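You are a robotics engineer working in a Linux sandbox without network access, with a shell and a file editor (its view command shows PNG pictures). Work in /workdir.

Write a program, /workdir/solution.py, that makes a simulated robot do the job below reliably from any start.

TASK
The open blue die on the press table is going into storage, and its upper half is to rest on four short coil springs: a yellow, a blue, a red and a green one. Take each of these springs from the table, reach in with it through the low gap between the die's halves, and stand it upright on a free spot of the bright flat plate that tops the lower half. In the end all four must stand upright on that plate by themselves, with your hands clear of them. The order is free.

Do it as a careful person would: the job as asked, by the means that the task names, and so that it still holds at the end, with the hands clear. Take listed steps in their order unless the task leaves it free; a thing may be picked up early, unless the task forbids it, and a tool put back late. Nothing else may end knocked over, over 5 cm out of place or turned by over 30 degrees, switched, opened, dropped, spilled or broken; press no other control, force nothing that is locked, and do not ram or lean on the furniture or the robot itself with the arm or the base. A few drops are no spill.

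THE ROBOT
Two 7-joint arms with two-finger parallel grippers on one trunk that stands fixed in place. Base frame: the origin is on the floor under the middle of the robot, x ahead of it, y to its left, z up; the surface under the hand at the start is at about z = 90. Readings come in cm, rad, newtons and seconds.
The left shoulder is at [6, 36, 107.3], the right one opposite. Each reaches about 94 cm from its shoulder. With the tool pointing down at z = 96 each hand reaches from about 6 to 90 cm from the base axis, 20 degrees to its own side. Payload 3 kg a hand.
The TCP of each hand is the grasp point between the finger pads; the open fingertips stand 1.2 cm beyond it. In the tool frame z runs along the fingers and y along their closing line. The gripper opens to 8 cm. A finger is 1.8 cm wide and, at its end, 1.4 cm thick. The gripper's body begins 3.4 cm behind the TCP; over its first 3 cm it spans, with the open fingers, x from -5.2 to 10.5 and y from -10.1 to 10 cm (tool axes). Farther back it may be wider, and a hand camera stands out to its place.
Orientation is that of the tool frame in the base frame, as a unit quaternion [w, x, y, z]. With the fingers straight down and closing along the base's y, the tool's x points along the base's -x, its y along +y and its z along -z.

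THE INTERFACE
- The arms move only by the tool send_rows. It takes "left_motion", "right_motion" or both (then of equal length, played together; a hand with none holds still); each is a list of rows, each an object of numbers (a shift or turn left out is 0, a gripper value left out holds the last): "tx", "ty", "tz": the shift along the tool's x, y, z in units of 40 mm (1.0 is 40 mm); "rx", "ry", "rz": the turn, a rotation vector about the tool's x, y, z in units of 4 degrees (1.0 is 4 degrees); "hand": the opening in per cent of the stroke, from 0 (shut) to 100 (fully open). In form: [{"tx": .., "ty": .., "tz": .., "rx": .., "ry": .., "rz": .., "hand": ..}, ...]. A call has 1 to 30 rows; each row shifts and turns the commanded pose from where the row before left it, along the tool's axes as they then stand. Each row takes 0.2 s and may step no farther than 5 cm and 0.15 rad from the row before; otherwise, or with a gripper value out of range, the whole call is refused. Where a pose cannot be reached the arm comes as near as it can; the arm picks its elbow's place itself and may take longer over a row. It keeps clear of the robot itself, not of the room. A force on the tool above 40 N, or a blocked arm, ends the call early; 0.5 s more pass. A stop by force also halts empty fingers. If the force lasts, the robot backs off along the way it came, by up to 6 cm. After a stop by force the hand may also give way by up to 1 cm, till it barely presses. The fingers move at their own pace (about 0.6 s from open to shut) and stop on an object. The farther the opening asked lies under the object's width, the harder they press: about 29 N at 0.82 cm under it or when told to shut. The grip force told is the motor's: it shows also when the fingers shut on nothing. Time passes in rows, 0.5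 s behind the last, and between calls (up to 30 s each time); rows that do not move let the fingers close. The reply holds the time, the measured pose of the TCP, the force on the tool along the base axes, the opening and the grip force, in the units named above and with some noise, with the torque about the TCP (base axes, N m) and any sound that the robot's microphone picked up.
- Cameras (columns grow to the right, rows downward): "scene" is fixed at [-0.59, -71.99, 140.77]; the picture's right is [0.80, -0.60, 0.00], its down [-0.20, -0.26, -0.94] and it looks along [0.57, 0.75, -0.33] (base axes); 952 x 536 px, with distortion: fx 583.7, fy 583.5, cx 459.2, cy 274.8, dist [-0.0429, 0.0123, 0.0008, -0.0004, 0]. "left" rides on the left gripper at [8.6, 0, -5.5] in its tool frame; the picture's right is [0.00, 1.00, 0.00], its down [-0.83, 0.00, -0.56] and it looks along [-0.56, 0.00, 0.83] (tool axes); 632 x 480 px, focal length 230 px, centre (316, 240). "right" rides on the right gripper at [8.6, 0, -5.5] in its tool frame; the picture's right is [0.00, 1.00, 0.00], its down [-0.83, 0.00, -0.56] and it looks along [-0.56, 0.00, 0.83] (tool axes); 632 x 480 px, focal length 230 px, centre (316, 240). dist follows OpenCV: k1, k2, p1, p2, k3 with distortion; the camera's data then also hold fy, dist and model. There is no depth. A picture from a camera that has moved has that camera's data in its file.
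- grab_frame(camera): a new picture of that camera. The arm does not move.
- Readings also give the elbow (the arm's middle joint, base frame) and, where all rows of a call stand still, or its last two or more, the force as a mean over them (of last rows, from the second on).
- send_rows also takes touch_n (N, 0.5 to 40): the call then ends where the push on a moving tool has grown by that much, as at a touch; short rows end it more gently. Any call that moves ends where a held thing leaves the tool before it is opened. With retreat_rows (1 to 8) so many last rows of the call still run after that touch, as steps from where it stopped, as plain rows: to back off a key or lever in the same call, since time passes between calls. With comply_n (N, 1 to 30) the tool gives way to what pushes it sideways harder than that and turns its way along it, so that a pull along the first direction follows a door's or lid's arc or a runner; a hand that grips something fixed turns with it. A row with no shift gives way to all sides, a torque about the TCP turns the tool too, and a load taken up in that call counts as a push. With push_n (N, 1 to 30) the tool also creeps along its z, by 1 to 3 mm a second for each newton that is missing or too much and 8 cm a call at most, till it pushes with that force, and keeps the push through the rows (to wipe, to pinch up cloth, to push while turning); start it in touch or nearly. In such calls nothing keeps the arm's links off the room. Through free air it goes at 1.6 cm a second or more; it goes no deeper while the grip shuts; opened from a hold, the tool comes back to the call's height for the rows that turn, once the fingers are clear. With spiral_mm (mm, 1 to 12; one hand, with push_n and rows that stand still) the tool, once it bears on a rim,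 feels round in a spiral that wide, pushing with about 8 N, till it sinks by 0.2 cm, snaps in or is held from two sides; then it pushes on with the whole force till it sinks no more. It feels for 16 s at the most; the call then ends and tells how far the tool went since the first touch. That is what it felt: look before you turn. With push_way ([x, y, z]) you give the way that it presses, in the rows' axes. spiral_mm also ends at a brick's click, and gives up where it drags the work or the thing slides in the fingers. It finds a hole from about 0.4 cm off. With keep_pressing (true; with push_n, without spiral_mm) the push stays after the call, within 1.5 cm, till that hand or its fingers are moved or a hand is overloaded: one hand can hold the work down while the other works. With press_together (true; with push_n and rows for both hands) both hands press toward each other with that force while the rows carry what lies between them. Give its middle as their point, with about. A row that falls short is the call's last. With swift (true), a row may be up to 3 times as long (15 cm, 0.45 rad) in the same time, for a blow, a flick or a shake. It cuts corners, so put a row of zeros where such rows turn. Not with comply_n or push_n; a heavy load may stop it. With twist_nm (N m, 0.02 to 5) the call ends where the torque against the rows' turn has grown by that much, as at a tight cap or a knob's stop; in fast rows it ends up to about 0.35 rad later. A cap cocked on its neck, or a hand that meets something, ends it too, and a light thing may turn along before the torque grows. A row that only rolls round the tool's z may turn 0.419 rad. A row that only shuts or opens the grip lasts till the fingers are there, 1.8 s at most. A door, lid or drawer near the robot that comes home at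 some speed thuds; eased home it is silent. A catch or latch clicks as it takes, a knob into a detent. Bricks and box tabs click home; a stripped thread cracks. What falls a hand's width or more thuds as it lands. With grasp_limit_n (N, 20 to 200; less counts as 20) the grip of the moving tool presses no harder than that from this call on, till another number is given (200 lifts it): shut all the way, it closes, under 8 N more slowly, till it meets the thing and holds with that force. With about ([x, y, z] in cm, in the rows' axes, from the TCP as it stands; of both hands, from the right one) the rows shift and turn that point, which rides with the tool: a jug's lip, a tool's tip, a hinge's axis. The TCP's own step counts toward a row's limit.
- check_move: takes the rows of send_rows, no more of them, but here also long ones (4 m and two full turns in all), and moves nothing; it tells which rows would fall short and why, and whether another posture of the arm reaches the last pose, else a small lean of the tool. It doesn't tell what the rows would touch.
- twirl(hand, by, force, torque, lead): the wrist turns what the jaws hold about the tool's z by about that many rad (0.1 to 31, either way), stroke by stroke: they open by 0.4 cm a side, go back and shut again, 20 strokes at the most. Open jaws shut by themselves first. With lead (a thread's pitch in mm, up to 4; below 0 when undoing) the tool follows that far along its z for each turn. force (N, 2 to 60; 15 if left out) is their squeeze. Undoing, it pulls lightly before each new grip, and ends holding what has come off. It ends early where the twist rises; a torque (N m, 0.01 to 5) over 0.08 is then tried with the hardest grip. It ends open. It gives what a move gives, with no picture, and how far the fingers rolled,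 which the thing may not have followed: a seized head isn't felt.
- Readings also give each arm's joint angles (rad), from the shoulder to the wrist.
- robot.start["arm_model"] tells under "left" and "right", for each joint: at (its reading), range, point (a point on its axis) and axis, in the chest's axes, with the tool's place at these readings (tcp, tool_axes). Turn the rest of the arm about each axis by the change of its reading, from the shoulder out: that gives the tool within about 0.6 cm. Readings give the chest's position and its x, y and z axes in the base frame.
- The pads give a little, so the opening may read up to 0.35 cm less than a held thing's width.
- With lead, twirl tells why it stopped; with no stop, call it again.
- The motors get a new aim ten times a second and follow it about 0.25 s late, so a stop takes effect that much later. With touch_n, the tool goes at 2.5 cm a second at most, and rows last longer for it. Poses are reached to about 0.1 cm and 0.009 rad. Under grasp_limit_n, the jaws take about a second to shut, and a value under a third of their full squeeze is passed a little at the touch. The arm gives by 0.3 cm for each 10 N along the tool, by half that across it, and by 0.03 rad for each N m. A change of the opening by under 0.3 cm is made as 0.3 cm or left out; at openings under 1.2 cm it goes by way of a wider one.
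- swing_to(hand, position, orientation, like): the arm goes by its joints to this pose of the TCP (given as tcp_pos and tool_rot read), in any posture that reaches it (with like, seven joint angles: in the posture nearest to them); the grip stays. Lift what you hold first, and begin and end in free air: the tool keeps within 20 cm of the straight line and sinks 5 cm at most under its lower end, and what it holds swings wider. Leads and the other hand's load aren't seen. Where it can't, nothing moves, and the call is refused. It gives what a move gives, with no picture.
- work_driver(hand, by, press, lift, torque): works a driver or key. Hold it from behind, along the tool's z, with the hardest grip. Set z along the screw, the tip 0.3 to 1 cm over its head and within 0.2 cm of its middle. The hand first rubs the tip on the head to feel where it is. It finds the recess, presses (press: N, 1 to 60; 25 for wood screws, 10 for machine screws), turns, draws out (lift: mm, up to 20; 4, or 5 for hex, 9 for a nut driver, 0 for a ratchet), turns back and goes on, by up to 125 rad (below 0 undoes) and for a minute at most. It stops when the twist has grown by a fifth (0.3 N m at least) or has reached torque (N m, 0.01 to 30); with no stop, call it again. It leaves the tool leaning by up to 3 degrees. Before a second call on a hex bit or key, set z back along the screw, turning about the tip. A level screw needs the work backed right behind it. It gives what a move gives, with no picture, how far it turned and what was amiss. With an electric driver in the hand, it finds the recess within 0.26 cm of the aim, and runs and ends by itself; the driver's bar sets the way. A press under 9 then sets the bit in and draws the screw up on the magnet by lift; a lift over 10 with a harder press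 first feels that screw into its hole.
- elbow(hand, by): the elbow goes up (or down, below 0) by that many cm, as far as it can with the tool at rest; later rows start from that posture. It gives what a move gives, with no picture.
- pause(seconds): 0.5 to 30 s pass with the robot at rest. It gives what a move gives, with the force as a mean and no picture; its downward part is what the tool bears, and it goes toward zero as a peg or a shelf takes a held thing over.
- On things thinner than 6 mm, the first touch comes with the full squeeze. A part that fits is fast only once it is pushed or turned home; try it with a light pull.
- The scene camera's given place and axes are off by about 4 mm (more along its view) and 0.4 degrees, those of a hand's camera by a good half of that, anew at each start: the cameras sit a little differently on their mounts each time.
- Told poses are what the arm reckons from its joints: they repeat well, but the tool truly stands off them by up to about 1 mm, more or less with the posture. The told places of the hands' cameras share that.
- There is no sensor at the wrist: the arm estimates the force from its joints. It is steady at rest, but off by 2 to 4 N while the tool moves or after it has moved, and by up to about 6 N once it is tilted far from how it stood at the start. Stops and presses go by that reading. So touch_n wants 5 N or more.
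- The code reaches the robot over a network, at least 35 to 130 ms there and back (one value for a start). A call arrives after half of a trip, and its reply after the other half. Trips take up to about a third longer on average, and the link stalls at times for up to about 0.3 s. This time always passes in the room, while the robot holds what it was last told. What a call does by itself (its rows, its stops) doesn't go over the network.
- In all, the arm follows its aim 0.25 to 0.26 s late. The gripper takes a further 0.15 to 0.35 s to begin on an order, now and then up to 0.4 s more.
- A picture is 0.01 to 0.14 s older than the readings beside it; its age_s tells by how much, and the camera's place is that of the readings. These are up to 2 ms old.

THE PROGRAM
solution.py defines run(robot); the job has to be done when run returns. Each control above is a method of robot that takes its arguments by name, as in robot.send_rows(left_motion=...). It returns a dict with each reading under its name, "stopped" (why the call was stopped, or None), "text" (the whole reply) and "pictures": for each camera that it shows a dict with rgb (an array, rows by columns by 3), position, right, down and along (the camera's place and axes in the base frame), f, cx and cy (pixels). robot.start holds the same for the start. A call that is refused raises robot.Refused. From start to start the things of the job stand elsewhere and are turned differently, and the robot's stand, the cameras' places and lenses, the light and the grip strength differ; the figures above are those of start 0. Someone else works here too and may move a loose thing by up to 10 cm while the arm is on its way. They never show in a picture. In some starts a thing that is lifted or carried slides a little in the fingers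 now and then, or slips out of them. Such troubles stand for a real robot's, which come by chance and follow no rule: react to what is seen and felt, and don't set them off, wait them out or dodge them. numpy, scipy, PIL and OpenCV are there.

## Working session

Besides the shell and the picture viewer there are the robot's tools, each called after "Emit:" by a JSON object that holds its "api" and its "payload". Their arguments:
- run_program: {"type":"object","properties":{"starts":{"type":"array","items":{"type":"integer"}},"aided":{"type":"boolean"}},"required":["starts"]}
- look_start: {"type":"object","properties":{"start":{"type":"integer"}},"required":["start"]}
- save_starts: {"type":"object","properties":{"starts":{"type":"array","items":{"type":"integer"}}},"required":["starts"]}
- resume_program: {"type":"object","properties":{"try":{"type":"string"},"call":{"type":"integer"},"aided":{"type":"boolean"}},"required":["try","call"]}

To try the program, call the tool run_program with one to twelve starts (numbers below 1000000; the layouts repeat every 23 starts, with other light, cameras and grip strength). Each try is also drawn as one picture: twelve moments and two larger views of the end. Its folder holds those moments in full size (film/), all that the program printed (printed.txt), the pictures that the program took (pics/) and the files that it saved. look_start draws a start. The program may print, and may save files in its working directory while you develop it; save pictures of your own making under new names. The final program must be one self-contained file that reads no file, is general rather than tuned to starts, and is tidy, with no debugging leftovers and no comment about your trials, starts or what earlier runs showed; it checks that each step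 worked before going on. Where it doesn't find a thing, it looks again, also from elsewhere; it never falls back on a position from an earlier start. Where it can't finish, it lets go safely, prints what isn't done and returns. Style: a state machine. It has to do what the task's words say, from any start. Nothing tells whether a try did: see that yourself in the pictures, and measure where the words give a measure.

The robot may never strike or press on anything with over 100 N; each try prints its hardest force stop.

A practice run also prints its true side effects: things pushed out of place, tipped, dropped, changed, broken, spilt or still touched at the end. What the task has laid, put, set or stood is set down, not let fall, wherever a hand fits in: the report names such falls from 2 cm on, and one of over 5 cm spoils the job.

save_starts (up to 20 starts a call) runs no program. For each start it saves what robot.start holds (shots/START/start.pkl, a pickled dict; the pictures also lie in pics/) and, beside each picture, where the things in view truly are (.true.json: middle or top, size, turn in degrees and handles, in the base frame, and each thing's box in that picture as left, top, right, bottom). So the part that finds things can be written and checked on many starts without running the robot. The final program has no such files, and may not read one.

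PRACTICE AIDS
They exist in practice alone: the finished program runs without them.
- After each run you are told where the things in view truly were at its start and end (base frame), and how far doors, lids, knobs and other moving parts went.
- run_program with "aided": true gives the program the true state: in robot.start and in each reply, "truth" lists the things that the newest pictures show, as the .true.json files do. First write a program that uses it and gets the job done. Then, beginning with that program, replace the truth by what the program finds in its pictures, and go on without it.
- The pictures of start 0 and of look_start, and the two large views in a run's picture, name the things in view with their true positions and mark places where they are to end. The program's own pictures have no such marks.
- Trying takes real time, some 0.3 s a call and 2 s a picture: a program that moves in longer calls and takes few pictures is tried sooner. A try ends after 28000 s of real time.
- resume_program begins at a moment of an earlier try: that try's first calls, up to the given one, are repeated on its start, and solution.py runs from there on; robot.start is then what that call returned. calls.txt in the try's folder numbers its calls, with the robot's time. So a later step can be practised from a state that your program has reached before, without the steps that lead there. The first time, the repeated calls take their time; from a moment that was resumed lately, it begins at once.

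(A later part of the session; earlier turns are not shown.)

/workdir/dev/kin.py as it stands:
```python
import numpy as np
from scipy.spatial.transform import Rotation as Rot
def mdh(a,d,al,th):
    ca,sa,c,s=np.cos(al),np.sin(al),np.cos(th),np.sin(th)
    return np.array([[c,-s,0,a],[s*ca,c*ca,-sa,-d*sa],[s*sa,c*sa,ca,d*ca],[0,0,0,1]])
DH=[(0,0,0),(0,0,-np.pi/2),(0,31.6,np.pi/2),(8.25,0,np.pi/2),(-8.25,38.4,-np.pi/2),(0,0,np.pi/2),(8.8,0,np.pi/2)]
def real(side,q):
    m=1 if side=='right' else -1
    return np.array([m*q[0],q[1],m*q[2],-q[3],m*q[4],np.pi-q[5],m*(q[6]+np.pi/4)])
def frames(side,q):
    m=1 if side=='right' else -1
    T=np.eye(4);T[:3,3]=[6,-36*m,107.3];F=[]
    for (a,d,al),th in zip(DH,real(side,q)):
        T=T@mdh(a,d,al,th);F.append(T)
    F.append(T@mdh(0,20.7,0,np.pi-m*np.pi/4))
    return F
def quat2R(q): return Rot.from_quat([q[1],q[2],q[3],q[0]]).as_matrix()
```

View /workdir/dev/a.png

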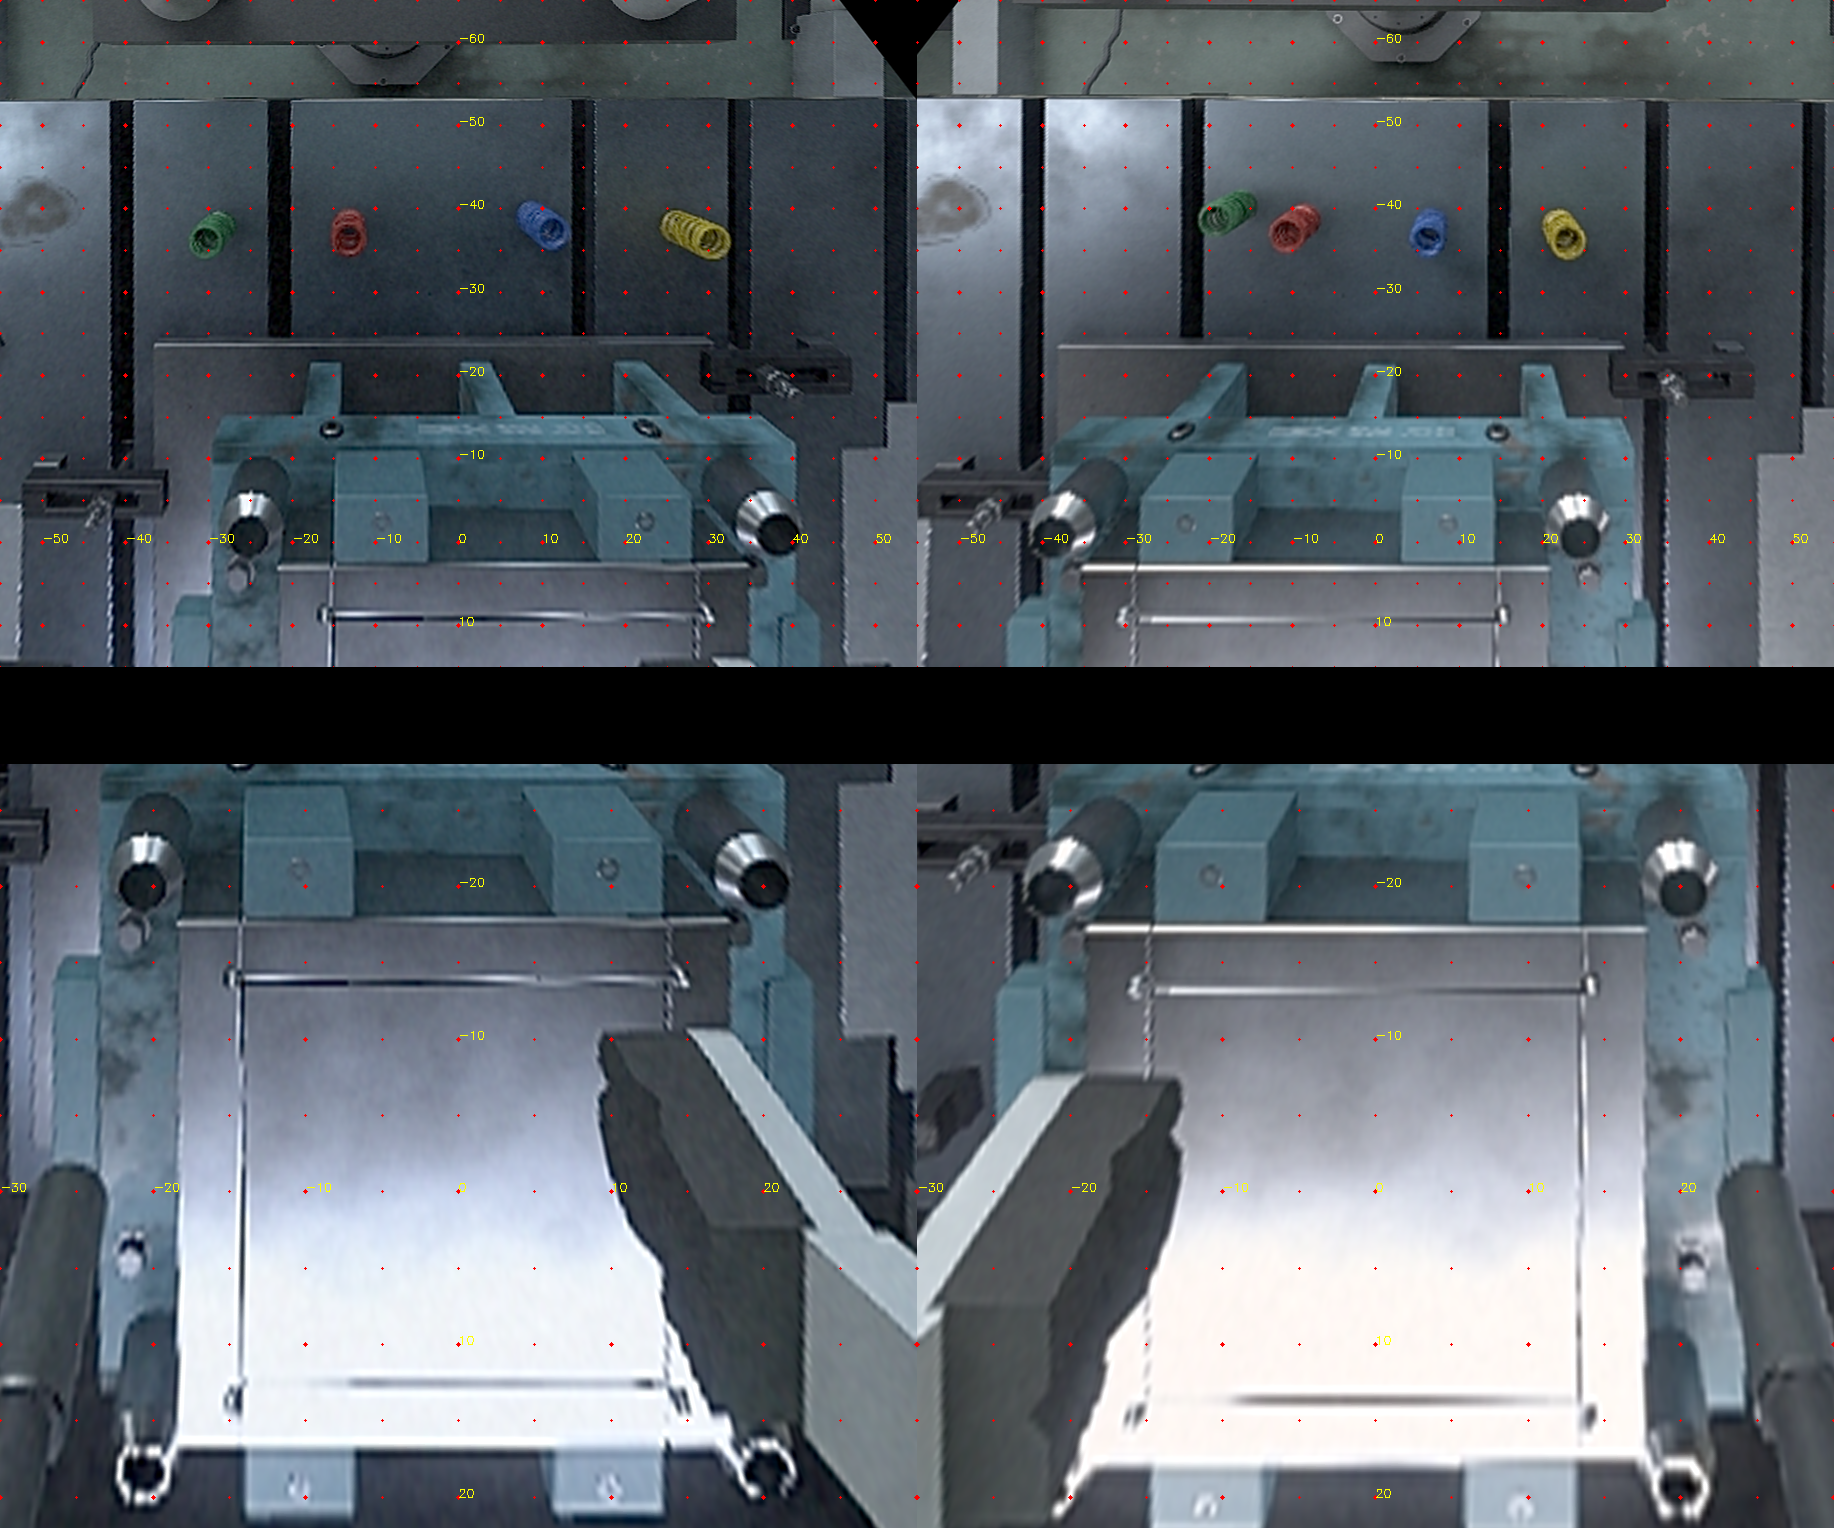

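```bash
cd /workdir; cat >> dev/kin.py <<'E'

LO=np.array([-2.862,-1.728,-2.862,0.105,-2.862,-0.576,-3.648]);HI=np.array([2.862,1.728,2.862,3.037,2.862,3.124,2.077])
def unreal(side,r):
    m=1 if side=='right' else -1
    return np.stack([m*r[...,0],r[...,1],m*r[...,2],-r[...,3],m*r[...,4],np.pi-r[...,5],m*r[...,6]-np.pi/4],-1)
def toolR(yaw,pitch):
    y,p=np.radians([yaw,pitch])
    z=np.array([np.cos(y)*np.cos(p),np.sin(y)*np.cos(p),-np.sin(p)])
    x=np.array([np.cos(y)*np.sin(p),np.sin(y)*np.sin(p),np.cos(p)])
    return np.c_[x,np.cross(z,x),z]
def wrap(a): return (a+np.pi)%(2*np.pi)-np.pi
def dot(a,b): return (a*b).sum(-1)
def ik_all(side,pos,R,n=140):
    m=1 if side=='right' else -1
    S=np.array([6,-36*m,107.3])
    q7=np.linspace(-2.86,2.86,n)
    a=q7+np.pi-m*np.pi/4
    z7=R[:,2]
    x6=np.cos(a)[:,None]*R[:,0]-np.sin(a)[:,None]*R[:,1]
    y6=-z7;z6=np.cross(x6,y6)
    W=pos-20.7*z7-8.8*x6-S
    L=np.linalg.norm(W,axis=1)
    l1,l2=np.hypot(31.6,8.25),np.hypot(38.4,8.25)
    out=[]
    with np.errstate(invalid='ignore'):
        g=np.arccos((l1**2+l2**2-L**2)/(2*l1*l2))
        q4=g+np.arctan2(31.6,8.25)+np.arctan2(38.4,8.25)-2*np.pi
        b=np.arccos((l2**2+L**2-l1**2)/(2*l2*L))+np.arctan2(8.25,38.4)
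        u=W/L[:,None]
        ux,uy=dot(u,x6),dot(u,y6)
        h=np.arccos(np.cos(b)/np.hypot(ux,uy));ph=np.arctan2(ux,uy)
        for sg in (1,-1):
            q6=(ph+sg*h)%(2*np.pi)
            z5=np.sin(q6)[:,None]*x6+np.cos(q6)[:,None]*y6
            x5=np.cos(q6)[:,None]*x6-np.sin(q6)[:,None]*y6
            x4=-(u-dot(u,z5)[:,None]*z5);x4/=np.linalg.norm(x4,axis=1)[:,None]
            z4=np.cross(x4,z5)
            q5=np.arctan2(-dot(x5,z4),dot(x5,x4))
            x3=np.cos(q4)[:,None]*x4-np.sin(q4)[:,None]*z5
            z3=np.sin(q4)[:,None]*x4+np.cos(q4)[:,None]*z5
            for s2 in (1,-1):
                q2=s2*np.arccos(np.clip(z3[:,2],-1,1));q1=np.arctan2(s2*z3[:,1],s2*z3[:,0])
                z2=np.c_[-np.sin(q1),np.cos(q1),0*q1];x2=np.cross(z2,z3)
                q3=np.arctan2(dot(x3,z2),dot(x3,x2))
                out.append(unreal(side,np.c_[q1,q2,q3,q4,q5,q6,q7]))
    Q=np.vstack(out);Q=Q[np.isfinite(Q).all(1)]
    return Q[((Q>=LO)&(Q<=HI)).all(1)]
def frames_b(side,Q):
    m=1 if side=='right' else -1
    Rr=real(side,Q.T).T
    T=np.tile(np.eye(4),(len(Q),1,1));T[:,:3,3]=[6,-36*m,107.3];F=[]
    for i,(a,d,al) in enumerate(DH):
        Z=np.tile(np.eye(4),(len(Q),1,1));c,s=np.cos(Rr[:,i]),np.sin(Rr[:,i]);Z[:,0,0]=c;Z[:,1,1]=c;Z[:,0,1]=-s;Z[:,1,0]=s
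        T=T@mdh(a,d,al,0)@Z;F.append(T)
    F.append(T@mdh(0,20.7,0,np.pi-m*np.pi/4))
    return np.stack(F,1)
SPH=np.array([(1,0,0,6,6.5),(1,0,0,-6,6.5),(1,0,-12,0,6),(1,0,-19,0,6),(2,0,0,-7,6),(2,8.25,5.5,0,5.8),(3,0,0,5.5,5.8),(3,0,0,0,5.8),(3,-8.25,7,0,6),(3,-8.25,13,0,6),
 (4,0,0,-21,5.8),(4,0,4.5,-17,4.5),(4,0,8,-12,3.5),(4,0,9,-7,3.5),(4,0,8.2,0,5),(4,0,4,0,5),
 (5,0,0,0.5,5.2),(5,4.4,0,0.5,5.2),(5,8.8,3.5,0,4.9),(5,8.8,-1.2,0,4.9),(6,0,0,7,4.6),(6,4,4,8.3,3),(6,6,6,8.3,2.6)])
def spheres(side,Q):
    F=frames_b(side,np.atleast_2d(Q))[:,SPH[:,0].astype(int)]
    return np.einsum('nkij,kj->nki',F[...,:3,:3],SPH[:,1:4])+F[...,:3,3]
BOX=np.array([(-53,60,-150,150,0,90),(-25,25,-40,32,90,92.5),(-23.5,23.5,-26.5,26.5,92,106),(-23,23,-23,23,100,111),(-12.3,12.3,-15.5,15.5,129,136),(-23,23,-26.5,26.5,135,150),(-29,60,-90,90,144,250),(-21.5,-17.5,18.5,23,124.5,136),(-21.5,-17.5,-23,-18.5,124.5,136),(-27,27,28,60,133,150),(-27,27,-60,-28,133,150)])
def clear(side,Q,die):
    P=spheres(side,Q)-[die[0],die[1],0]
    d=np.maximum(BOX[:,0::2]-P[...,None,:],P[...,None,:]-BOX[:,1::2])
    d=np.linalg.norm(np.maximum(d,0),axis=-1)+np.minimum(d.max(-1),0)-SPH[:,4][:,None]
    return d.min((1,2))
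def margin(Q): return np.minimum(Q-LO,HI-Q).min(-1)
E
cat > /tmp/t.py <<'E'
import sys; sys.path.insert(0,'/workdir/dev')
from kin import *
np.set_printoptions(precision=2,suppress=True,linewidth=200)
for side in ('right','left'):
    R=toolR(10,30);pos=np.array([70,0,115.])
    Q=ik_all(side,pos,R);F=frames_b(side,Q)[:,-1]
    print(len(Q),np.abs(F[:,:3,3]-pos).max(),np.abs(F[:,:3,:3]-R).max())
for pitch in (25,30):
  for sx,dx in ((36,78),(43,83),(50,88)):
    print('pitch',pitch,'x',sx,' columns yaw',list(range(-30,91,15)))
    for y in range(-40,41,10):
        row=''
        for yaw in range(-30,91,15):
            R=toolR(yaw,pitch);best=None
            Q=ik_all('right',np.array([sx,y,93.5]),R)
            if len(Q):
                c=clear('right',Q,(dx,0));mg=margin(Q);k=np.argmax(np.minimum(c/10,mg))
                row+=f' {c[k]:5.1f}/{mg[k]:.2f}'
            else: row+='     -     '
        print(f'{y:4d}',row)
E
python3 /tmp/t.py
```

```text
176 7.105427357601002e-14 7.91033905045424e-16
99 5.684341886080802e-14 8.743006318923108e-16
pitch 25 x 36  columns yaw [-30, -15, 0, 15, 30, 45, 60, 75, 90]
 -40    4.7/0.03     -          -        4.7/0.03   4.7/0.18   3.0/0.16   4.7/0.12   4.7/0.30   4.7/0.47
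 -30    4.7/0.22   4.7/0.07     -          -          -        4.7/0.14   4.3/0.23   4.7/0.08   4.7/0.26
 -20    4.7/0.11   4.7/0.31   4.8/0.16   4.7/0.01     -        4.7/0.05   4.7/0.20   4.7/0.29   4.7/0.15
 -10    4.7/0.39   4.7/0.24   4.8/0.41   4.7/0.26   4.7/0.10     -        4.7/0.19   4.7/0.34   2.4/0.25
   0    4.7/0.52   4.7/0.49   4.8/0.41   4.7/0.48   4.7/0.34   4.3/0.03   4.7/0.12   4.7/0.40   4.7/0.51
  10    4.7/0.63   4.7/0.58   4.8/0.60   4.7/0.56   4.7/0.56   4.7/0.19   4.7/0.06   4.7/0.33   4.7/0.62
  20    4.7/1.05   4.7/0.83   4.8/0.87   4.7/0.50   4.7/0.79   4.7/0.35   4.7/0.11   4.7/0.26   4.7/0.51
  30    4.7/0.59   4.7/0.60   4.8/0.50   4.7/0.69   4.7/0.59   4.7/0.51   3.0/0.21   4.7/0.27   4.7/0.69
  40      -          -        4.8/0.68   4.7/0.75   4.7/0.86   4.7/0.81   4.7/0.43   4.7/0.39   4.7/0.79
pitch 25 x 43  columns yaw [-30, -15, 0, 15, 30, 45, 60, 75, 90]
 -40    4.7/0.18   4.7/0.03     -        3.8/0.15   4.7/0.31   4.7/0.23   4.7/0.27   4.7/0.44   4.7/0.53
 -30    4.7/0.35   4.7/0.19   4.7/0.04     -        4.7/0.16   4.7/0.31   4.7/0.23   4.7/0.27   4.7/0.44
 -20    4.7/0.24   4.7/0.40   4.7/0.24   4.7/0.05   4.7/0.01   4.7/0.23   4.7/0.38   4.7/0.24   4.7/0.36
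 -10    4.7/0.47   4.7/0.37   4.7/0.47   4.7/0.31   4.3/0.02   4.7/0.11   4.7/0.37   4.7/0.48   4.7/0.40
   0    4.7/0.49   4.7/0.61   4.7/0.48   4.7/0.48   4.7/0.23   4.7/0.03   4.7/0.27   4.7/0.50   4.7/0.53
  10    4.7/0.66   4.7/0.49   4.7/0.47   4.7/0.77   4.7/0.43   3.9/0.12   4.7/0.15   4.7/0.50   4.7/0.53
  20    4.7/1.01   4.7/0.77   4.7/0.51   4.7/0.54   4.7/0.66   4.7/0.26   4.7/0.14   4.7/0.42   4.7/0.76
  30    4.7/0.62   4.7/0.78   4.7/0.92   4.7/0.87   4.7/0.71   4.7/0.46   4.7/0.22   4.7/0.42   4.7/0.70
  40      -          -        4.7/0.56   4.0/0.75   3.9/0.78   4.7/0.67   4.7/0.46   4.7/0.53   4.7/0.55
pitch 25 x 50  columns yaw [-30, -15, 0, 15, 30, 45, 60, 75, 90]
 -40    4.7/0.34   4.7/0.10   4.7/0.01   4.7/0.29   4.7/0.46   4.7/0.34   4.7/0.45   4.7/0.54   4.7/0.75
 -30    4.7/0.49   4.7/0.32   4.7/0.06   4.7/0.05   4.7/0.32   4.7/0.49   4.7/0.35   4.7/0.48   4.7/0.62
 -20    4.7/0.41   4.7/0.47   4.7/0.34   4.0/0.03   4.7/0.12   4.7/0.40   4.7/0.52   4.7/0.44   4.7/0.53
 -10    4.7/0.48   4.7/0.48   4.7/0.47   4.7/0.26   4.7/0.02   4.7/0.23   4.7/0.51   4.7/0.54   4.7/0.59
   0    4.7/0.87   4.7/0.56   4.7/0.74   4.7/0.50   4.7/0.15   4.7/0.10   4.7/0.40   4.7/0.72   4.7/0.54
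  10    4.7/0.62   4.7/0.52   4.7/0.83   4.7/0.74   4.7/0.33   4.7/0.11   4.7/0.28   4.7/0.61   4.7/0.71
  20    4.7/0.78   4.7/0.71   4.7/0.73   4.7/0.80   4.7/0.56   3.9/0.22   4.7/0.23   4.7/0.54   4.7/0.50
  30    4.7/0.39   4.7/0.53   4.7/0.55   4.7/0.89   4.7/0.73   4.7/0.42   4.7/0.29   4.7/0.49   4.7/0.67
  40      -          -        3.6/0.22   2.4/0.54   2.6/0.71   3.9/0.57   4.7/0.57   4.7/0.67   4.7/0.68
pitch 30 x 36  columns yaw [-30, -15, 0, 15, 30, 45, 60, 75, 90]
 -40    5.4/0.03     -          -        5.8/0.03   3.8/0.18   5.7/0.17   5.7/0.11   5.8/0.28   5.8/0.43
 -30    5.7/0.22   5.8/0.08     -          -        5.7/0.00   5.7/0.14   5.7/0.24   5.7/0.06   5.8/0.24
 -20    5.7/0.11   5.8/0.31   5.8/0.16   5.8/0.03     -        5.7/0.06   5.7/0.20   5.7/0.29   5.7/0.13
 -10    5.7/0.38   5.8/0.24   5.8/0.42   5.8/0.27   5.7/0.14   5.8/0.09   5.7/0.21   5.7/0.35   2.3/0.22
   0    5.8/0.68   5.8/0.52   5.8/0.42   5.8/0.54   5.7/0.38   4.0/0.17   5.7/0.23   5.7/0.42   5.2/0.53
  10    5.8/0.79   5.8/0.83   5.8/0.68   5.8/0.66   5.8/0.60   5.7/0.30   5.7/0.21   5.7/0.42   5.8/0.67
  20    5.8/0.68   5.8/0.96   5.8/0.79   5.8/0.91   5.8/0.86   5.7/0.45   5.7/0.26   5.7/0.38   5.8/0.64
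  30    5.7/0.65   5.8/0.92   5.8/0.90   5.8/0.84   5.8/1.10   5.8/0.65   4.0/0.38   5.7/0.43   5.8/0.78
  40      -          -        5.8/0.71   5.8/0.79   5.2/0.92   5.8/0.60   5.8/0.68   5.8/0.61   5.8/0.93
pitch 30 x 43  columns yaw [-30, -15, 0, 15, 30, 45, 60, 75, 90]
 -40    5.7/0.19   5.7/0.07   5.7/0.05   4.6/0.17   5.7/0.31   5.7/0.23   5.8/0.26   5.7/0.42   5.8/0.59
 -30    5.7/0.35   5.7/0.20   5.7/0.08   4.0/0.05   5.7/0.17   5.7/0.32   5.7/0.24   5.7/0.26   5.7/0.42
 -20    5.7/0.25   5.7/0.41   5.8/0.26   5.7/0.13   5.7/0.12   5.8/0.24   5.7/0.39   5.7/0.24   5.7/0.35
 -10    5.7/0.48   5.7/0.37   5.7/0.49   5.7/0.34   4.0/0.16   5.7/0.23   5.7/0.38   5.7/0.51   5.7/0.40
   0    5.8/0.63   5.8/0.61   5.8/0.56   5.7/0.58   5.8/0.33   5.7/0.18   5.7/0.36   5.7/0.59   5.8/0.56
  10    5.8/0.63   5.8/0.91   5.8/0.59   5.8/0.74   5.7/0.51   4.0/0.26   5.7/0.29   5.7/0.58   5.8/0.77
  20    5.8/0.73   5.8/0.60   5.8/0.90   5.8/0.58   5.8/0.75   5.7/0.39   5.7/0.30   5.7/0.53   5.8/0.87
  30    5.7/0.64   5.8/0.85   5.8/0.63   5.8/0.79   5.8/0.60   5.8/0.63   5.7/0.41   5.7/0.59   5.8/0.60
  40      -          -        5.8/0.60   5.0/0.63   4.0/0.77   4.8/0.74   5.8/0.54   5.8/0.68   5.8/0.76
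pitch 30 x 50  columns yaw [-30, -15, 0, 15, 30, 45, 60, 75, 90]
 -40    5.7/0.36   5.7/0.22   5.7/0.16   5.7/0.32   5.7/0.47   5.7/0.34   5.7/0.45   5.8/0.59   5.8/0.71
 -30    5.7/0.50   5.7/0.35   5.8/0.19   5.7/0.18   5.7/0.34   5.7/0.50   5.7/0.35   5.7/0.47   5.8/0.62
 -20    5.8/0.41   5.7/0.53   5.7/0.37   4.0/0.17   5.7/0.23   5.7/0.42   5.7/0.53   5.7/0.45   5.8/0.57
 -10    5.8/0.58   5.8/0.54   5.7/0.59   5.7/0.35   5.7/0.18   5.7/0.33   5.7/0.57   5.8/0.54   5.8/0.60
   0    5.8/0.80   5.8/0.65   5.8/0.69   5.7/0.57   5.6/0.28   5.7/0.24   5.7/0.49   5.8/0.68   5.8/0.70
  10    5.8/0.58   5.8/0.65   5.8/0.78   5.8/0.85   5.7/0.44   5.7/0.26   5.7/0.39   5.8/0.70   5.8/0.93
  20    5.8/0.96   5.8/0.62   5.8/0.86   5.8/0.97   5.8/0.64   4.8/0.38   5.7/0.39   5.8/0.68   5.8/0.81
  30    5.8/0.48   5.8/0.73   5.8/0.87   5.7/0.95   5.8/0.67   5.7/0.64   5.7/0.51   5.8/0.81   5.8/0.69
  40      -          -          -        3.5/0.65   2.9/0.72   2.3/0.69   5.8/0.21   5.7/0.58   5.8/0.62
```

```bash
cd /workdir; cat > /tmp/t.py <<'E'
import sys; sys.path.insert(0,'/workdir/dev')
from kin import *
np.set_printoptions(precision=2,suppress=True,linewidth=200)
def show(side,pos,yaw,pitch,die=(83,0)):
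    print(side,pos,yaw,pitch)
    Q=ik_all(side,np.array(pos,float),toolR(yaw,pitch),24)
    Q=Q[np.abs(Q[:,0])<2.2]
    F=frames_b(side,Q);c=clear(side,Q,die)
    for q,f,cc in zip(Q,F,c): 
        if f[3,2,3]>100: print('   ',q,'elbow',f[3,:3,3].round(),'wrist',f[5,:3,3].round(),'clr %.1f mg %.2f'%(cc,margin(q)))
show('right',(43,10,93.5),0,30)
show('right',(43,-28,93.5),50,30)
show('right',(43,-10,93.5),60,30)
show('right',(56,-7,116),0,30)
show('right',(81,-7,114.5),0,30)
show('right',(81,7,114.5),0,30)
E
python3 /tmp/t.py
```

```text
right (43, 10, 93.5) 0 30
    [-0.64 -1.73  1.76  2.24  1.39  0.53 -2.65] elbow [-14. -11. 101.] wrist [21.  6. 97.] clr 5.7 mg 0.00
    [-0.72 -1.34  1.86  2.3   0.92  0.21 -2.4 ] elbow [-12.  -9. 112.] wrist [22.  4. 98.] clr 5.8 mg 0.38
    [-0.75 -1.22  1.87  2.35  0.57  0.12 -2.15] elbow [-11.  -9. 116.] wrist [ 23.   3. 100.] clr 5.7 mg 0.51
    [-0.77 -1.14  1.84  2.37  0.25  0.09 -1.9 ] elbow [-10. -10. 119.] wrist [ 24.   2. 101.] clr 5.7 mg 0.59
    [-0.79 -1.07  1.82  2.38 -0.07  0.08 -1.66] elbow [ -9. -10. 121.] wrist [ 25.   1. 103.] clr 5.7 mg 0.66
    [-0.81 -1.    1.79  2.36 -0.39  0.1  -1.41] elbow [ -7. -10. 123.] wrist [ 26.   1. 105.] clr 5.8 mg 0.67
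    [-0.84 -0.91  1.79  2.33 -0.72  0.15 -1.16] elbow [ -5. -11. 125.] wrist [ 27.   2. 107.] clr 5.7 mg 0.71
    [-0.92 -0.73  1.87  2.28 -1.09  0.29 -0.91] elbow [ -2. -13. 129.] wrist [ 28.   3. 109.] clr 5.7 mg 0.76
    [-0.24  1.4   1.52  2.33 -2.42  1.92 -1.16] elbow [ 38. -35. 112.] wrist [ 27.   2. 107.] clr 5.7 mg 0.33
    [-0.14  0.86  1.35  2.28 -2.05  1.53 -0.91] elbow [ 32. -32. 126.] wrist [ 28.   3. 109.] clr 5.7 mg 0.76
    [ 2.15  1.37 -1.47  1.79 -2.45 -0.53  0.83] elbow [ -4.  -5. 113.] wrist [ 28.  17. 109.] clr 5.7 mg 0.04
    [ 2.13  1.28 -1.36  1.75 -2.74 -0.49  1.08] elbow [ -3.  -6. 115.] wrist [ 27.  18. 107.] clr 5.7 mg 0.08
    [ 2.03  1.04 -1.01  1.76  2.69 -0.5   1.83] elbow [ -1.  -6. 119.] wrist [ 24.  19. 102.] clr 5.7 mg 0.08
    [ 1.96  0.95 -0.87  1.8   2.39 -0.54  2.07] elbow [  1.  -7. 121.] wrist [ 23.  18. 100.] clr 5.7 mg 0.00
    [-0.99 -1.37  1.67  1.79 -2.45 -0.53  0.83] elbow [ -4.  -5. 113.] wrist [ 28.  17. 109.] clr 5.7 mg 0.04
    [-1.01 -1.28  1.78  1.75 -2.74 -0.49  1.08] elbow [ -3.  -6. 115.] wrist [ 27.  18. 107.] clr 5.7 mg 0.08
    [-1.11 -1.04  2.13  1.76  2.69 -0.5   1.83] elbow [ -1.  -6. 119.] wrist [ 24.  19. 102.] clr 5.7 mg 0.08
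    [-1.18 -0.95  2.28  1.8   2.39 -0.54  2.07] elbow [  1.  -7. 121.] wrist [ 23.  18. 100.] clr 5.7 mg 0.00
right (43, -28, 93.5) 50 30
    [-1.67  0.71  1.13  2.98 -1.08 -0.47 -3.65] elbow [ 11. -60. 129.] wrist [ 26. -42.  97.] clr 2.8 mg 0.00
    [-1.8   1.34  1.71  3.    1.02 -0.44  0.83] elbow [  7. -68. 116.] wrist [ 28. -35. 109.] clr 5.7 mg 0.04
    [ 1.47 -0.71 -2.02  2.98 -1.08 -0.47 -3.65] elbow [ 11. -60. 129.] wrist [ 26. -42.  97.] clr 2.8 mg 0.00
    [ 1.34 -1.34 -1.44  3.    1.02 -0.44  0.83] elbow [  7. -68. 116.] wrist [ 28. -35. 109.] clr 5.7 mg 0.04
    [-2.01  1.42  1.16  2.87 -1.93  0.26 -3.15] elbow [ -1. -68. 109.] wrist [ 29. -45.  96.] clr 1.1 mg 0.17
    [-1.91  1.23  1.18  2.81 -2.06  0.08 -2.9 ] elbow [  3. -68. 115.] wrist [ 30. -46.  96.] clr 1.3 mg 0.23
    [-1.85  1.15  1.21  2.76 -2.23 -0.   -2.65] elbow [  5. -67. 118.] wrist [ 32. -47.  97.] clr 0.6 mg 0.28
    [-1.82  1.1   1.24  2.71 -2.42 -0.05 -2.4 ] elbow [  6. -66. 119.] wrist [ 34. -48.  98.] clr -0.8 mg 0.32
    [-1.8   1.08  1.29  2.67 -2.6  -0.07 -2.15] elbow [  7. -66. 120.] wrist [ 36. -48. 100.] clr -1.3 mg 0.26
    [-1.79  1.07  1.34  2.65 -2.79 -0.08 -1.9 ] elbow [  8. -66. 121.] wrist [ 37. -48. 101.] clr -0.4 mg 0.07
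    [-1.78  1.02  1.59  2.65  2.74 -0.08 -0.91] elbow [  8. -64. 124.] wrist [ 39. -44. 109.] clr 5.7 mg 0.12
    [-1.8   1.    1.65  2.68  2.55 -0.06 -0.66] elbow [  8. -63. 125.] wrist [ 38. -43. 110.] clr 5.7 mg 0.31
    [-1.81  0.97  1.71  2.72  2.36 -0.04 -0.41] elbow [  8. -63. 126.] wrist [ 37. -41. 111.] clr 5.7 mg 0.31
    [-1.84  0.91  1.78  2.77  2.18  0.01 -0.16] elbow [  7. -61. 128.] wrist [ 35. -39. 111.] clr 5.7 mg 0.26
    [-1.9   0.81  1.86  2.83  2.02  0.11  0.09] elbow [  7. -59. 131.] wrist [ 34. -38. 111.] clr 5.7 mg 0.21
    [-2.1   0.56  2.07  2.88  1.91  0.36  0.33] elbow [  5. -51. 136.] wrist [ 32. -37. 111.] clr 5.7 mg 0.15
    [ 2.02  0.79 -1.92  3.    2.12  1.4   0.83] elbow [  4. -14. 132.] wrist [ 28. -35. 109.] clr 5.7 mg 0.04
    [ 1.13 -1.42 -1.99  2.87 -1.93  0.26 -3.15] elbow [ -1. -68. 109.] wrist [ 29. -45.  96.] clr 1.1 mg 0.17
    [ 1.23 -1.23 -1.96  2.81 -2.06  0.08 -2.9 ] elbow [  3. -68. 115.] wrist [ 30. -46.  96.] clr 1.3 mg 0.23
    [ 1.29 -1.15 -1.93  2.76 -2.23 -0.   -2.65] elbow [  5. -67. 118.] wrist [ 32. -47.  97.] clr 0.6 mg 0.28
    [ 1.32 -1.1  -1.9   2.71 -2.42 -0.05 -2.4 ] elbow [  6. -66. 119.] wrist [ 34. -48.  98.] clr -0.8 mg 0.32
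    [ 1.34 -1.08 -1.85  2.67 -2.6  -0.07 -2.15] elbow [  7. -66. 120.] wrist [ 36. -48. 100.] clr -1.3 mg 0.26
    [ 1.35 -1.07 -1.8   2.65 -2.79 -0.08 -1.9 ] elbow [  8. -66. 121.] wrist [ 37. -48. 101.] clr -0.4 mg 0.07
    [ 1.36 -1.02 -1.56  2.65  2.74 -0.08 -0.91] elbow [  8. -64. 124.] wrist [ 39. -44. 109.] clr 5.7 mg 0.12
    [ 1.35 -1.   -1.49  2.68  2.55 -0.06 -0.66] elbow [  8. -63. 125.] wrist [ 38. -43. 110.] clr 5.7 mg 0.31
    [ 1.33 -0.97 -1.43  2.72  2.36 -0.04 -0.41] elbow [  8. -63. 126.] wrist [ 37. -41. 111.] clr 5.7 mg 0.31
    [ 1.3  -0.91 -1.37  2.77  2.18  0.01 -0.16] elbow [  7. -61. 128.] wrist [ 35. -39. 111.] clr 5.7 mg 0.26
    [ 1.24 -0.81 -1.28  2.83  2.02  0.11  0.09] elbow [  7. -59. 131.] wrist [ 34. -38. 111.] clr 5.7 mg 0.21
    [ 1.04 -0.56 -1.07  2.88  1.91  0.36  0.33] elbow [  5. -51. 136.] wrist [ 32. -37. 111.] clr 5.7 mg 0.15
    [-0.26 -0.31  0.27  2.94  1.94  0.85  0.58] elbow [  4. -33. 140.] wrist [ 30. -36. 110.] clr 5.7 mg 0.09
    [-1.12 -0.79  1.22  3.    2.12  1.4   0.83] elbow [  4. -14. 132.] wrist [ 28. -35. 109.] clr 5.7 mg 0.04
right (43, -10, 93.5) 60 30
    [-1.44  1.69  1.24  2.71 -2.34  0.55 -2.65] elbow [ 18. -66. 101.] wrist [ 36. -31.  97.] clr -0.9 mg 0.04
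    [-1.36  1.47  1.29  2.67 -2.42  0.4  -2.4 ] elbow [ 20. -65. 108.] wrist [ 38. -31.  98.] clr -1.6 mg 0.25
    [-1.3   1.31  1.32  2.63 -2.54  0.3  -2.15] elbow [ 22. -64. 113.] wrist [ 39. -31. 100.] clr -1.3 mg 0.33
    [-1.26  1.19  1.35  2.6  -2.67  0.23 -1.9 ] elbow [ 23. -62. 117.] wrist [ 41. -31. 101.] clr -0.4 mg 0.19
    [-1.23  1.09  1.39  2.57 -2.82  0.19 -1.66] elbow [ 23. -60. 121.] wrist [ 41. -30. 103.] clr 1.1 mg 0.04
    [-1.19  0.75  1.56  2.57  2.83  0.19 -0.66] elbow [ 22. -53. 130.] wrist [ 40. -25. 110.] clr 5.7 mg 0.03
    [-1.2   0.65  1.62  2.59  2.68  0.23 -0.41] elbow [ 20. -51. 133.] wrist [ 39. -24. 111.] clr 5.7 mg 0.18
    [-1.24  0.52  1.69  2.62  2.55  0.29 -0.16] elbow [ 19. -47. 135.] wrist [ 37. -22. 111.] clr 5.7 mg 0.32
    [-1.33  0.36  1.82  2.66  2.43  0.39  0.09] elbow [ 16. -43. 138.] wrist [ 36. -21. 111.] clr 5.7 mg 0.37
    [-1.78  0.17  2.3   2.71  2.34  0.54  0.33] elbow [ 12. -37. 139.] wrist [ 34. -20. 111.] clr 5.7 mg 0.33
    [ 1.7  -1.69 -1.9   2.71 -2.34  0.55 -2.65] elbow [ 18. -66. 101.] wrist [ 36. -31.  97.] clr -0.9 mg 0.04
    [ 1.78 -1.47 -1.85  2.67 -2.42  0.4  -2.4 ] elbow [ 20. -65. 108.] wrist [ 38. -31.  98.] clr -1.6 mg 0.25
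    [ 1.84 -1.31 -1.82  2.63 -2.54  0.3  -2.15] elbow [ 22. -64. 113.] wrist [ 39. -31. 100.] clr -1.3 mg 0.33
    [ 1.88 -1.19 -1.79  2.6  -2.67  0.23 -1.9 ] elbow [ 23. -62. 117.] wrist [ 41. -31. 101.] clr -0.4 mg 0.19
    [ 1.91 -1.09 -1.75  2.57 -2.82  0.19 -1.66] elbow [ 23. -60. 121.] wrist [ 41. -30. 103.] clr 1.1 mg 0.04
    [ 1.95 -0.75 -1.58  2.57  2.83  0.19 -0.66] elbow [ 22. -53. 130.] wrist [ 40. -25. 110.] clr 5.7 mg 0.03
    [ 1.94 -0.65 -1.52  2.59  2.68  0.23 -0.41] elbow [ 20. -51. 133.] wrist [ 39. -24. 111.] clr 5.7 mg 0.18
    [ 1.9  -0.52 -1.45  2.62  2.55  0.29 -0.16] elbow [ 19. -47. 135.] wrist [ 37. -22. 111.] clr 5.7 mg 0.32
    [ 1.81 -0.36 -1.32  2.66  2.43  0.39  0.09] elbow [ 16. -43. 138.] wrist [ 36. -21. 111.] clr 5.7 mg 0.37
    [ 1.36 -0.17 -0.84  2.71  2.34  0.54  0.33] elbow [ 12. -37. 139.] wrist [ 34. -20. 111.] clr 5.7 mg 0.33
    [-0.41 -0.22  0.97  2.75  2.31  0.74  0.58] elbow [  7. -29. 139.] wrist [ 32. -20. 110.] clr 5.7 mg 0.28
    [-0.76 -0.56  1.36  2.8   2.34  1.    0.83] elbow [  0. -20. 135.] wrist [ 30. -20. 109.] clr 5.7 mg 0.24
    [-0.82 -0.94  1.49  2.84  2.43  1.25  1.08] elbow [ -5. -12. 126.] wrist [ 28. -20. 107.] clr 5.7 mg 0.19
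    [-0.82 -1.3   1.6   2.88  2.59  1.46  1.33] elbow [ -9.  -8. 115.] wrist [ 27. -20. 106.] clr 5.8 mg 0.16
    [-0.78 -1.63  1.72  2.91  2.78  1.6   1.58] elbow [-11.  -8. 104.] wrist [ 26. -21. 104.] clr 5.8 mg 0.09
right (56, -7, 116) 0 30
    [-0.91 -1.18  1.38  2.32  1.38  0.4  -3.4 ] elbow [ -5.  -8. 121.] wrist [ 34.  -5. 119.] clr 15.2 mg 0.25
    [-0.82 -0.86  1.4   2.38  0.95  0.13 -3.15] elbow [ -4. -14. 129.] wrist [ 34.  -7. 119.] clr 15.2 mg 0.50
    [-0.78 -0.76  1.35  2.43  0.62  0.06 -2.9 ] elbow [ -3. -16. 131.] wrist [ 34.  -9. 119.] clr 15.2 mg 0.61
    [-0.75 -0.7   1.29  2.46  0.3   0.03 -2.65] elbow [ -2. -17. 133.] wrist [ 34. -11. 120.] clr 15.2 mg 0.58
    [-0.72 -0.66  1.22  2.47 -0.01  0.02 -2.4 ] elbow [ -2. -19. 134.] wrist [ 35. -13. 121.] clr 15.2 mg 0.57
    [-0.7  -0.61  1.16  2.46 -0.33  0.03 -2.15] elbow [ -1. -20. 135.] wrist [ 36. -14. 122.] clr 15.2 mg 0.58
    [-0.66 -0.55  1.09  2.43 -0.65  0.06 -1.9 ] elbow [ -0. -22. 136.] wrist [ 37. -15. 124.] clr 15.2 mg 0.61
    [-0.56 -0.45  0.98  2.38 -0.98  0.14 -1.66] elbow [  1. -25. 138.] wrist [ 38. -16. 126.] clr 15.2 mg 0.66
    [ 0.68 -0.22 -0.11  2.32 -1.46  0.5  -1.41] elbow [  8. -36. 140.] wrist [ 39. -16. 128.] clr 15.2 mg 0.72
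    [-0.85  1.35  1.99  2.38 -2.16  1.65 -1.66] elbow [ 31. -54. 118.] wrist [ 38. -16. 126.] clr 14.3 mg 0.38
    [-1.42  0.45  2.14  2.32 -1.68  0.84 -1.41] elbow [ 14. -45. 138.] wrist [ 39. -16. 128.] clr 15.2 mg 0.72
    [ 1.99  0.91 -1.89  1.97 -2.15 -0.52 -0.16] elbow [  4. -11. 129.] wrist [ 42.  -8. 134.] clr 10.1 mg 0.06
    [ 2.02  0.8  -1.82  1.91 -2.45 -0.45  0.09] elbow [  4. -13. 131.] wrist [ 42.  -6. 134.] clr 9.7 mg 0.12
    [ 2.03  0.72 -1.74  1.88 -2.72 -0.42  0.33] elbow [  4. -15. 132.] wrist [ 42.  -4. 134.] clr 8.2 mg 0.14
    [ 2.05  0.52 -1.5   1.87  2.77 -0.42  1.08] elbow [  6. -18. 134.] wrist [ 40.   1. 130.] clr 7.9 mg 0.10
    [ 2.05  0.45 -1.41  1.91  2.49 -0.45  1.33] elbow [  6. -19. 135.] wrist [ 39.   2. 128.] clr 9.1 mg 0.13
    [ 2.01  0.34 -1.29  1.96  2.21 -0.5   1.58] elbow [  8. -21. 136.] wrist [ 38.   2. 126.] clr 10.9 mg 0.07
    [ 1.72 -0.45 -1.    2.32 -1.68  0.84 -1.41] elbow [ 14. -45. 138.] wrist [ 39. -16. 128.] clr 15.2 mg 0.72
    [-1.15 -0.91  1.25  1.97 -2.15 -0.52 -0.16] elbow [  4. -11. 129.] wrist [ 42.  -8. 134.] clr 10.1 mg 0.06
    [-1.12 -0.8   1.33  1.91 -2.45 -0.45  0.09] elbow [  4. -13. 131.] wrist [ 42.  -6. 134.] clr 9.7 mg 0.12
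    [-1.11 -0.72  1.4   1.88 -2.72 -0.42  0.33] elbow [  4. -15. 132.] wrist [ 42.  -4. 134.] clr 8.2 mg 0.14
    [-1.09 -0.52  1.64  1.87  2.77 -0.42  1.08] elbow [  6. -18. 134.] wrist [ 40.   1. 130.] clr 7.9 mg 0.10
    [-1.1  -0.45  1.73  1.91  2.49 -0.45  1.33] elbow [  6. -19. 135.] wrist [ 39.   2. 128.] clr 9.1 mg 0.13
    [-1.13 -0.34  1.85  1.96  2.21 -0.5   1.58] elbow [  8. -21. 136.] wrist [ 38.   2. 126.] clr 10.9 mg 0.07
right (81, -7, 114.5) 0 30
    [ 1.38  1.22 -1.48  1.53  1.44  0.47 -3.4 ] elbow [ 20.  -8. 117.] wrist [ 59.  -5. 117.] clr 1.3 mg 0.25
    [ 1.28  0.86 -1.12  1.59  0.82  0.17 -3.15] elbow [ 21. -13. 125.] wrist [ 59.  -7. 117.] clr 1.2 mg 0.50
    [ 1.21  0.75 -1.01  1.64  0.45  0.1  -2.9 ] elbow [ 21. -15. 127.] wrist [ 59.  -9. 117.] clr 0.2 mg 0.68
    [ 1.14  0.68 -0.93  1.66  0.12  0.08 -2.65] elbow [ 22. -17. 129.] wrist [ 59. -11. 118.] clr -0.3 mg 0.65
    [ 1.06  0.62 -0.85  1.65 -0.2   0.08 -2.4 ] elbow [ 23. -19. 130.] wrist [ 60. -13. 119.] clr -0.5 mg 0.66
    [ 0.94  0.56 -0.73  1.63 -0.54  0.11 -2.15] elbow [ 23. -22. 131.] wrist [ 61. -14. 121.] clr -0.4 mg 0.69
    [ 0.68  0.49 -0.42  1.58 -0.92  0.2  -1.9 ] elbow [ 25. -25. 132.] wrist [ 62. -15. 122.] clr -1.7 mg 0.78
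    [-1.76 -1.22  1.66  1.53  1.44  0.47 -3.4 ] elbow [ 20.  -8. 117.] wrist [ 59.  -5. 117.] clr 1.3 mg 0.25
    [-1.86 -0.86  2.02  1.59  0.82  0.17 -3.15] elbow [ 21. -13. 125.] wrist [ 59.  -7. 117.] clr 1.2 mg 0.50
    [-1.93 -0.75  2.14  1.64  0.45  0.1  -2.9 ] elbow [ 21. -15. 127.] wrist [ 59.  -9. 117.] clr 0.2 mg 0.68
    [-2.   -0.68  2.21  1.66  0.12  0.08 -2.65] elbow [ 22. -17. 129.] wrist [ 59. -11. 118.] clr -0.3 mg 0.65
    [-2.08 -0.62  2.29  1.65 -0.2   0.08 -2.4 ] elbow [ 23. -19. 130.] wrist [ 60. -13. 119.] clr -0.5 mg 0.57
    [ 1.38  1.47 -1.71  1.53  1.7   0.68 -3.4 ] elbow [ 20.  -7. 111.] wrist [ 59.  -5. 117.] clr 1.3 mg 0.25
    [-0.45  1.71  1.98  1.63 -2.61  1.43 -2.15] elbow [ 38. -43. 106.] wrist [ 61. -14. 121.] clr -0.4 mg 0.02
    [-0.55  1.26  1.64  1.58 -2.22  1.16 -1.9 ] elbow [ 36. -45. 118.] wrist [ 62. -15. 122.] clr -1.7 mg 0.47
    [-1.76 -1.47  1.44  1.53  1.7   0.68 -3.4 ] elbow [ 20.  -7. 111.] wrist [ 59.  -5. 117.] clr 1.3 mg 0.25
right (81, 7, 114.5) 0 30
    [ 1.31  1.36 -1.54  1.17  1.15  0.59 -2.9 ] elbow [ 22.  -8. 114.] wrist [ 59.   5. 117.] clr 0.2 mg 0.37
    [ 1.25  1.06 -1.15  1.23  0.51  0.39 -2.65] elbow [ 22. -11. 120.] wrist [ 59.   3. 118.] clr -0.3 mg 0.67
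    [ 1.15  0.9  -0.93  1.26  0.06  0.34 -2.4 ] elbow [ 23. -13. 123.] wrist [ 60.   1. 119.] clr -0.5 mg 0.82
    [ 1.    0.79 -0.68  1.25 -0.37  0.37 -2.15] elbow [ 25. -16. 125.] wrist [ 61.  -0. 121.] clr -0.4 mg 0.94
    [ 0.68  0.7  -0.19  1.19 -0.91  0.49 -1.9 ] elbow [ 28. -21. 126.] wrist [ 62.  -1. 122.] clr 0.2 mg 1.03
    [-1.83 -1.36  1.6   1.17  1.15  0.59 -2.9 ] elbow [ 22.  -8. 114.] wrist [ 59.   5. 117.] clr 0.2 mg 0.37
    [-1.89 -1.06  1.99  1.23  0.51  0.39 -2.65] elbow [ 22. -11. 120.] wrist [ 59.   3. 118.] clr -0.3 mg 0.67
    [-1.99 -0.9   2.21  1.26  0.06  0.34 -2.4 ] elbow [ 23. -13. 123.] wrist [ 60.   1. 119.] clr -0.5 mg 0.65
    [-2.14 -0.79  2.46  1.25 -0.37  0.37 -2.15] elbow [ 25. -16. 125.] wrist [ 61.  -0. 121.] clr -0.4 mg 0.40
    [-0.03  1.69  2.06  1.25 -2.77  1.43 -2.15] elbow [ 38. -30. 107.] wrist [ 61.  -0. 121.] clr -0.4 mg 0.04
    [-0.12  1.26  1.54  1.19 -2.24  1.2  -1.9 ] elbow [ 37. -31. 117.] wrist [ 62.  -1. 122.] clr 0.2 mg 0.47
```

```bash
cd /workdir; cat > dev/exp_common.py <<'E'

import time
np.set_printoptions(precision=2,suppress=True,linewidth=200)
class X:
    def __init__(s,robot):
        s.r=robot;s.last=robot.start
    def pose(s,side): return np.array(s.last[side+'_tcp_pos']),quat2R(s.last[side+'_tool_rot'])
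    def q(s,side): return np.array(s.last[side+'_joint angles'])
    def log(s,side,tag=''):
        p,R=s.pose(side)
        print(tag,side,'t=%.1f'%s.last['t'],p,'yaw %.1f pitch %.1f'%(np.degrees(np.arctan2(R[1,2],R[0,2])),-np.degrees(np.arcsin(R[2,2]))),'q',s.q(side),'el',s.last[side+'_elbow'],'F',s.last[side+'_ft_force'],'w',s.last[side+'_gripper_width'],s.last['stopped'],list(s.last.get('pictures',{})))
    def rows(s,side,pos,R,step=3.,ang=0.1,hand=None):
        p0,R0=s.pose(side);pos=np.array(pos,float)
        rv=Rot.from_matrix(R0.T@R).as_rotvec()
        n=max(1,int(np.ceil(max(np.linalg.norm(pos-p0)/step,np.linalg.norm(rv)/ang))))
        rows=[]
        for i in range(n):
            Ri=R0@Rot.from_rotvec(rv*i/n).as_matrix()
            t=Ri.T@(pos-p0)/n/4;r=np.degrees(rv/n)/4
            row=dict(zip(('tx','ty','tz','rx','ry','rz'),map(float,[*t,*r])))
            if hand is not None: row['hand']=hand
            rows.append(row)
        return rows
    def move(s,side,pos,R=None,step=3.,ang=0.1,hand=None,chunk=30,**kw):
        if R is None: R=s.pose(side)[1]
        rows=s.rows(side,pos,R,step,ang,hand)
        for i in range(0,len(rows),chunk):
            s.last=s.r.send_rows(**{side+'_motion':rows[i:i+chunk]},**kw);s.log(side,'  move')
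            if s.last['stopped']: print(s.last['text']);break
    def grip(s,side,v,**kw):
        s.last=s.r.send_rows(**{side+'_motion':[{'hand':v}]},**kw);s.log(side,'  grip');print('   grasp force',s.last[side+'_grasp_force'])
    def swing(s,side,pos,R,like):
        x,y,z,w=Rot.from_matrix(R).as_quat()
        Q=ik_all(side,np.array(pos,float),R,400);like=Q[np.argmin(np.linalg.norm(Q-like,axis=1))]
        print('like',like)
        try:
            s.last=s.r.swing_to(hand=side,position=[float(v) for v in pos],orientation=[float(w),float(x),float(y),float(z)],like=[float(v) for v in like]);s.log(side,'  swing')
        except s.r.Refused as e: print('refused',e)
    def pic(s,cam):
        r=s.r.grab_frame(camera=cam);return r
E
cat > dev/exp.py <<'E'

def run(robot):
    x=X(robot)
    x.move('left',(25,58,135),chunk=5)
    print(x.last['text'])
    x.swing('right',(43,0,122),toolR(0,30),[-0.6,0.8,1.6,2.4,-2.0,1.5,-1.1])
    print(x.last['text'])
    r=x.pic('right');print(r['text'],r.keys())
    x.pic('scene')
    x.move('right',(36,21.8,110),chunk=2)
    x.move('right',(35,21.8,99),chunk=2)
    x.pic('right');x.pic('scene')
    x.move('right',(43,21.8,104),chunk=2)
    x.move('right',(48,10,117),chunk=2)
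    x.move('right',(60,10,116),chunk=2)
    x.pic('right');x.pic('scene');x.pic('left')
    print(robot.check_move(right_motion=x.rows('right',(80,10,116),toolR(0,30)))['text'])
    x.move('right',(48,10,117),chunk=30)
    x.last=robot.elbow(hand='right',by=-5);x.log('right','elbow')
    x.move('right',(48,10,117.1))
    x.move('right',(48,-15,117),chunk=2)
    x.move('right',(40,-29,104),toolR(-20,30),chunk=2)
    x.pic('scene')
E
cat dev/kin.py dev/exp_common.py dev/exp.py > solution.py
```

```text
(no output)
```

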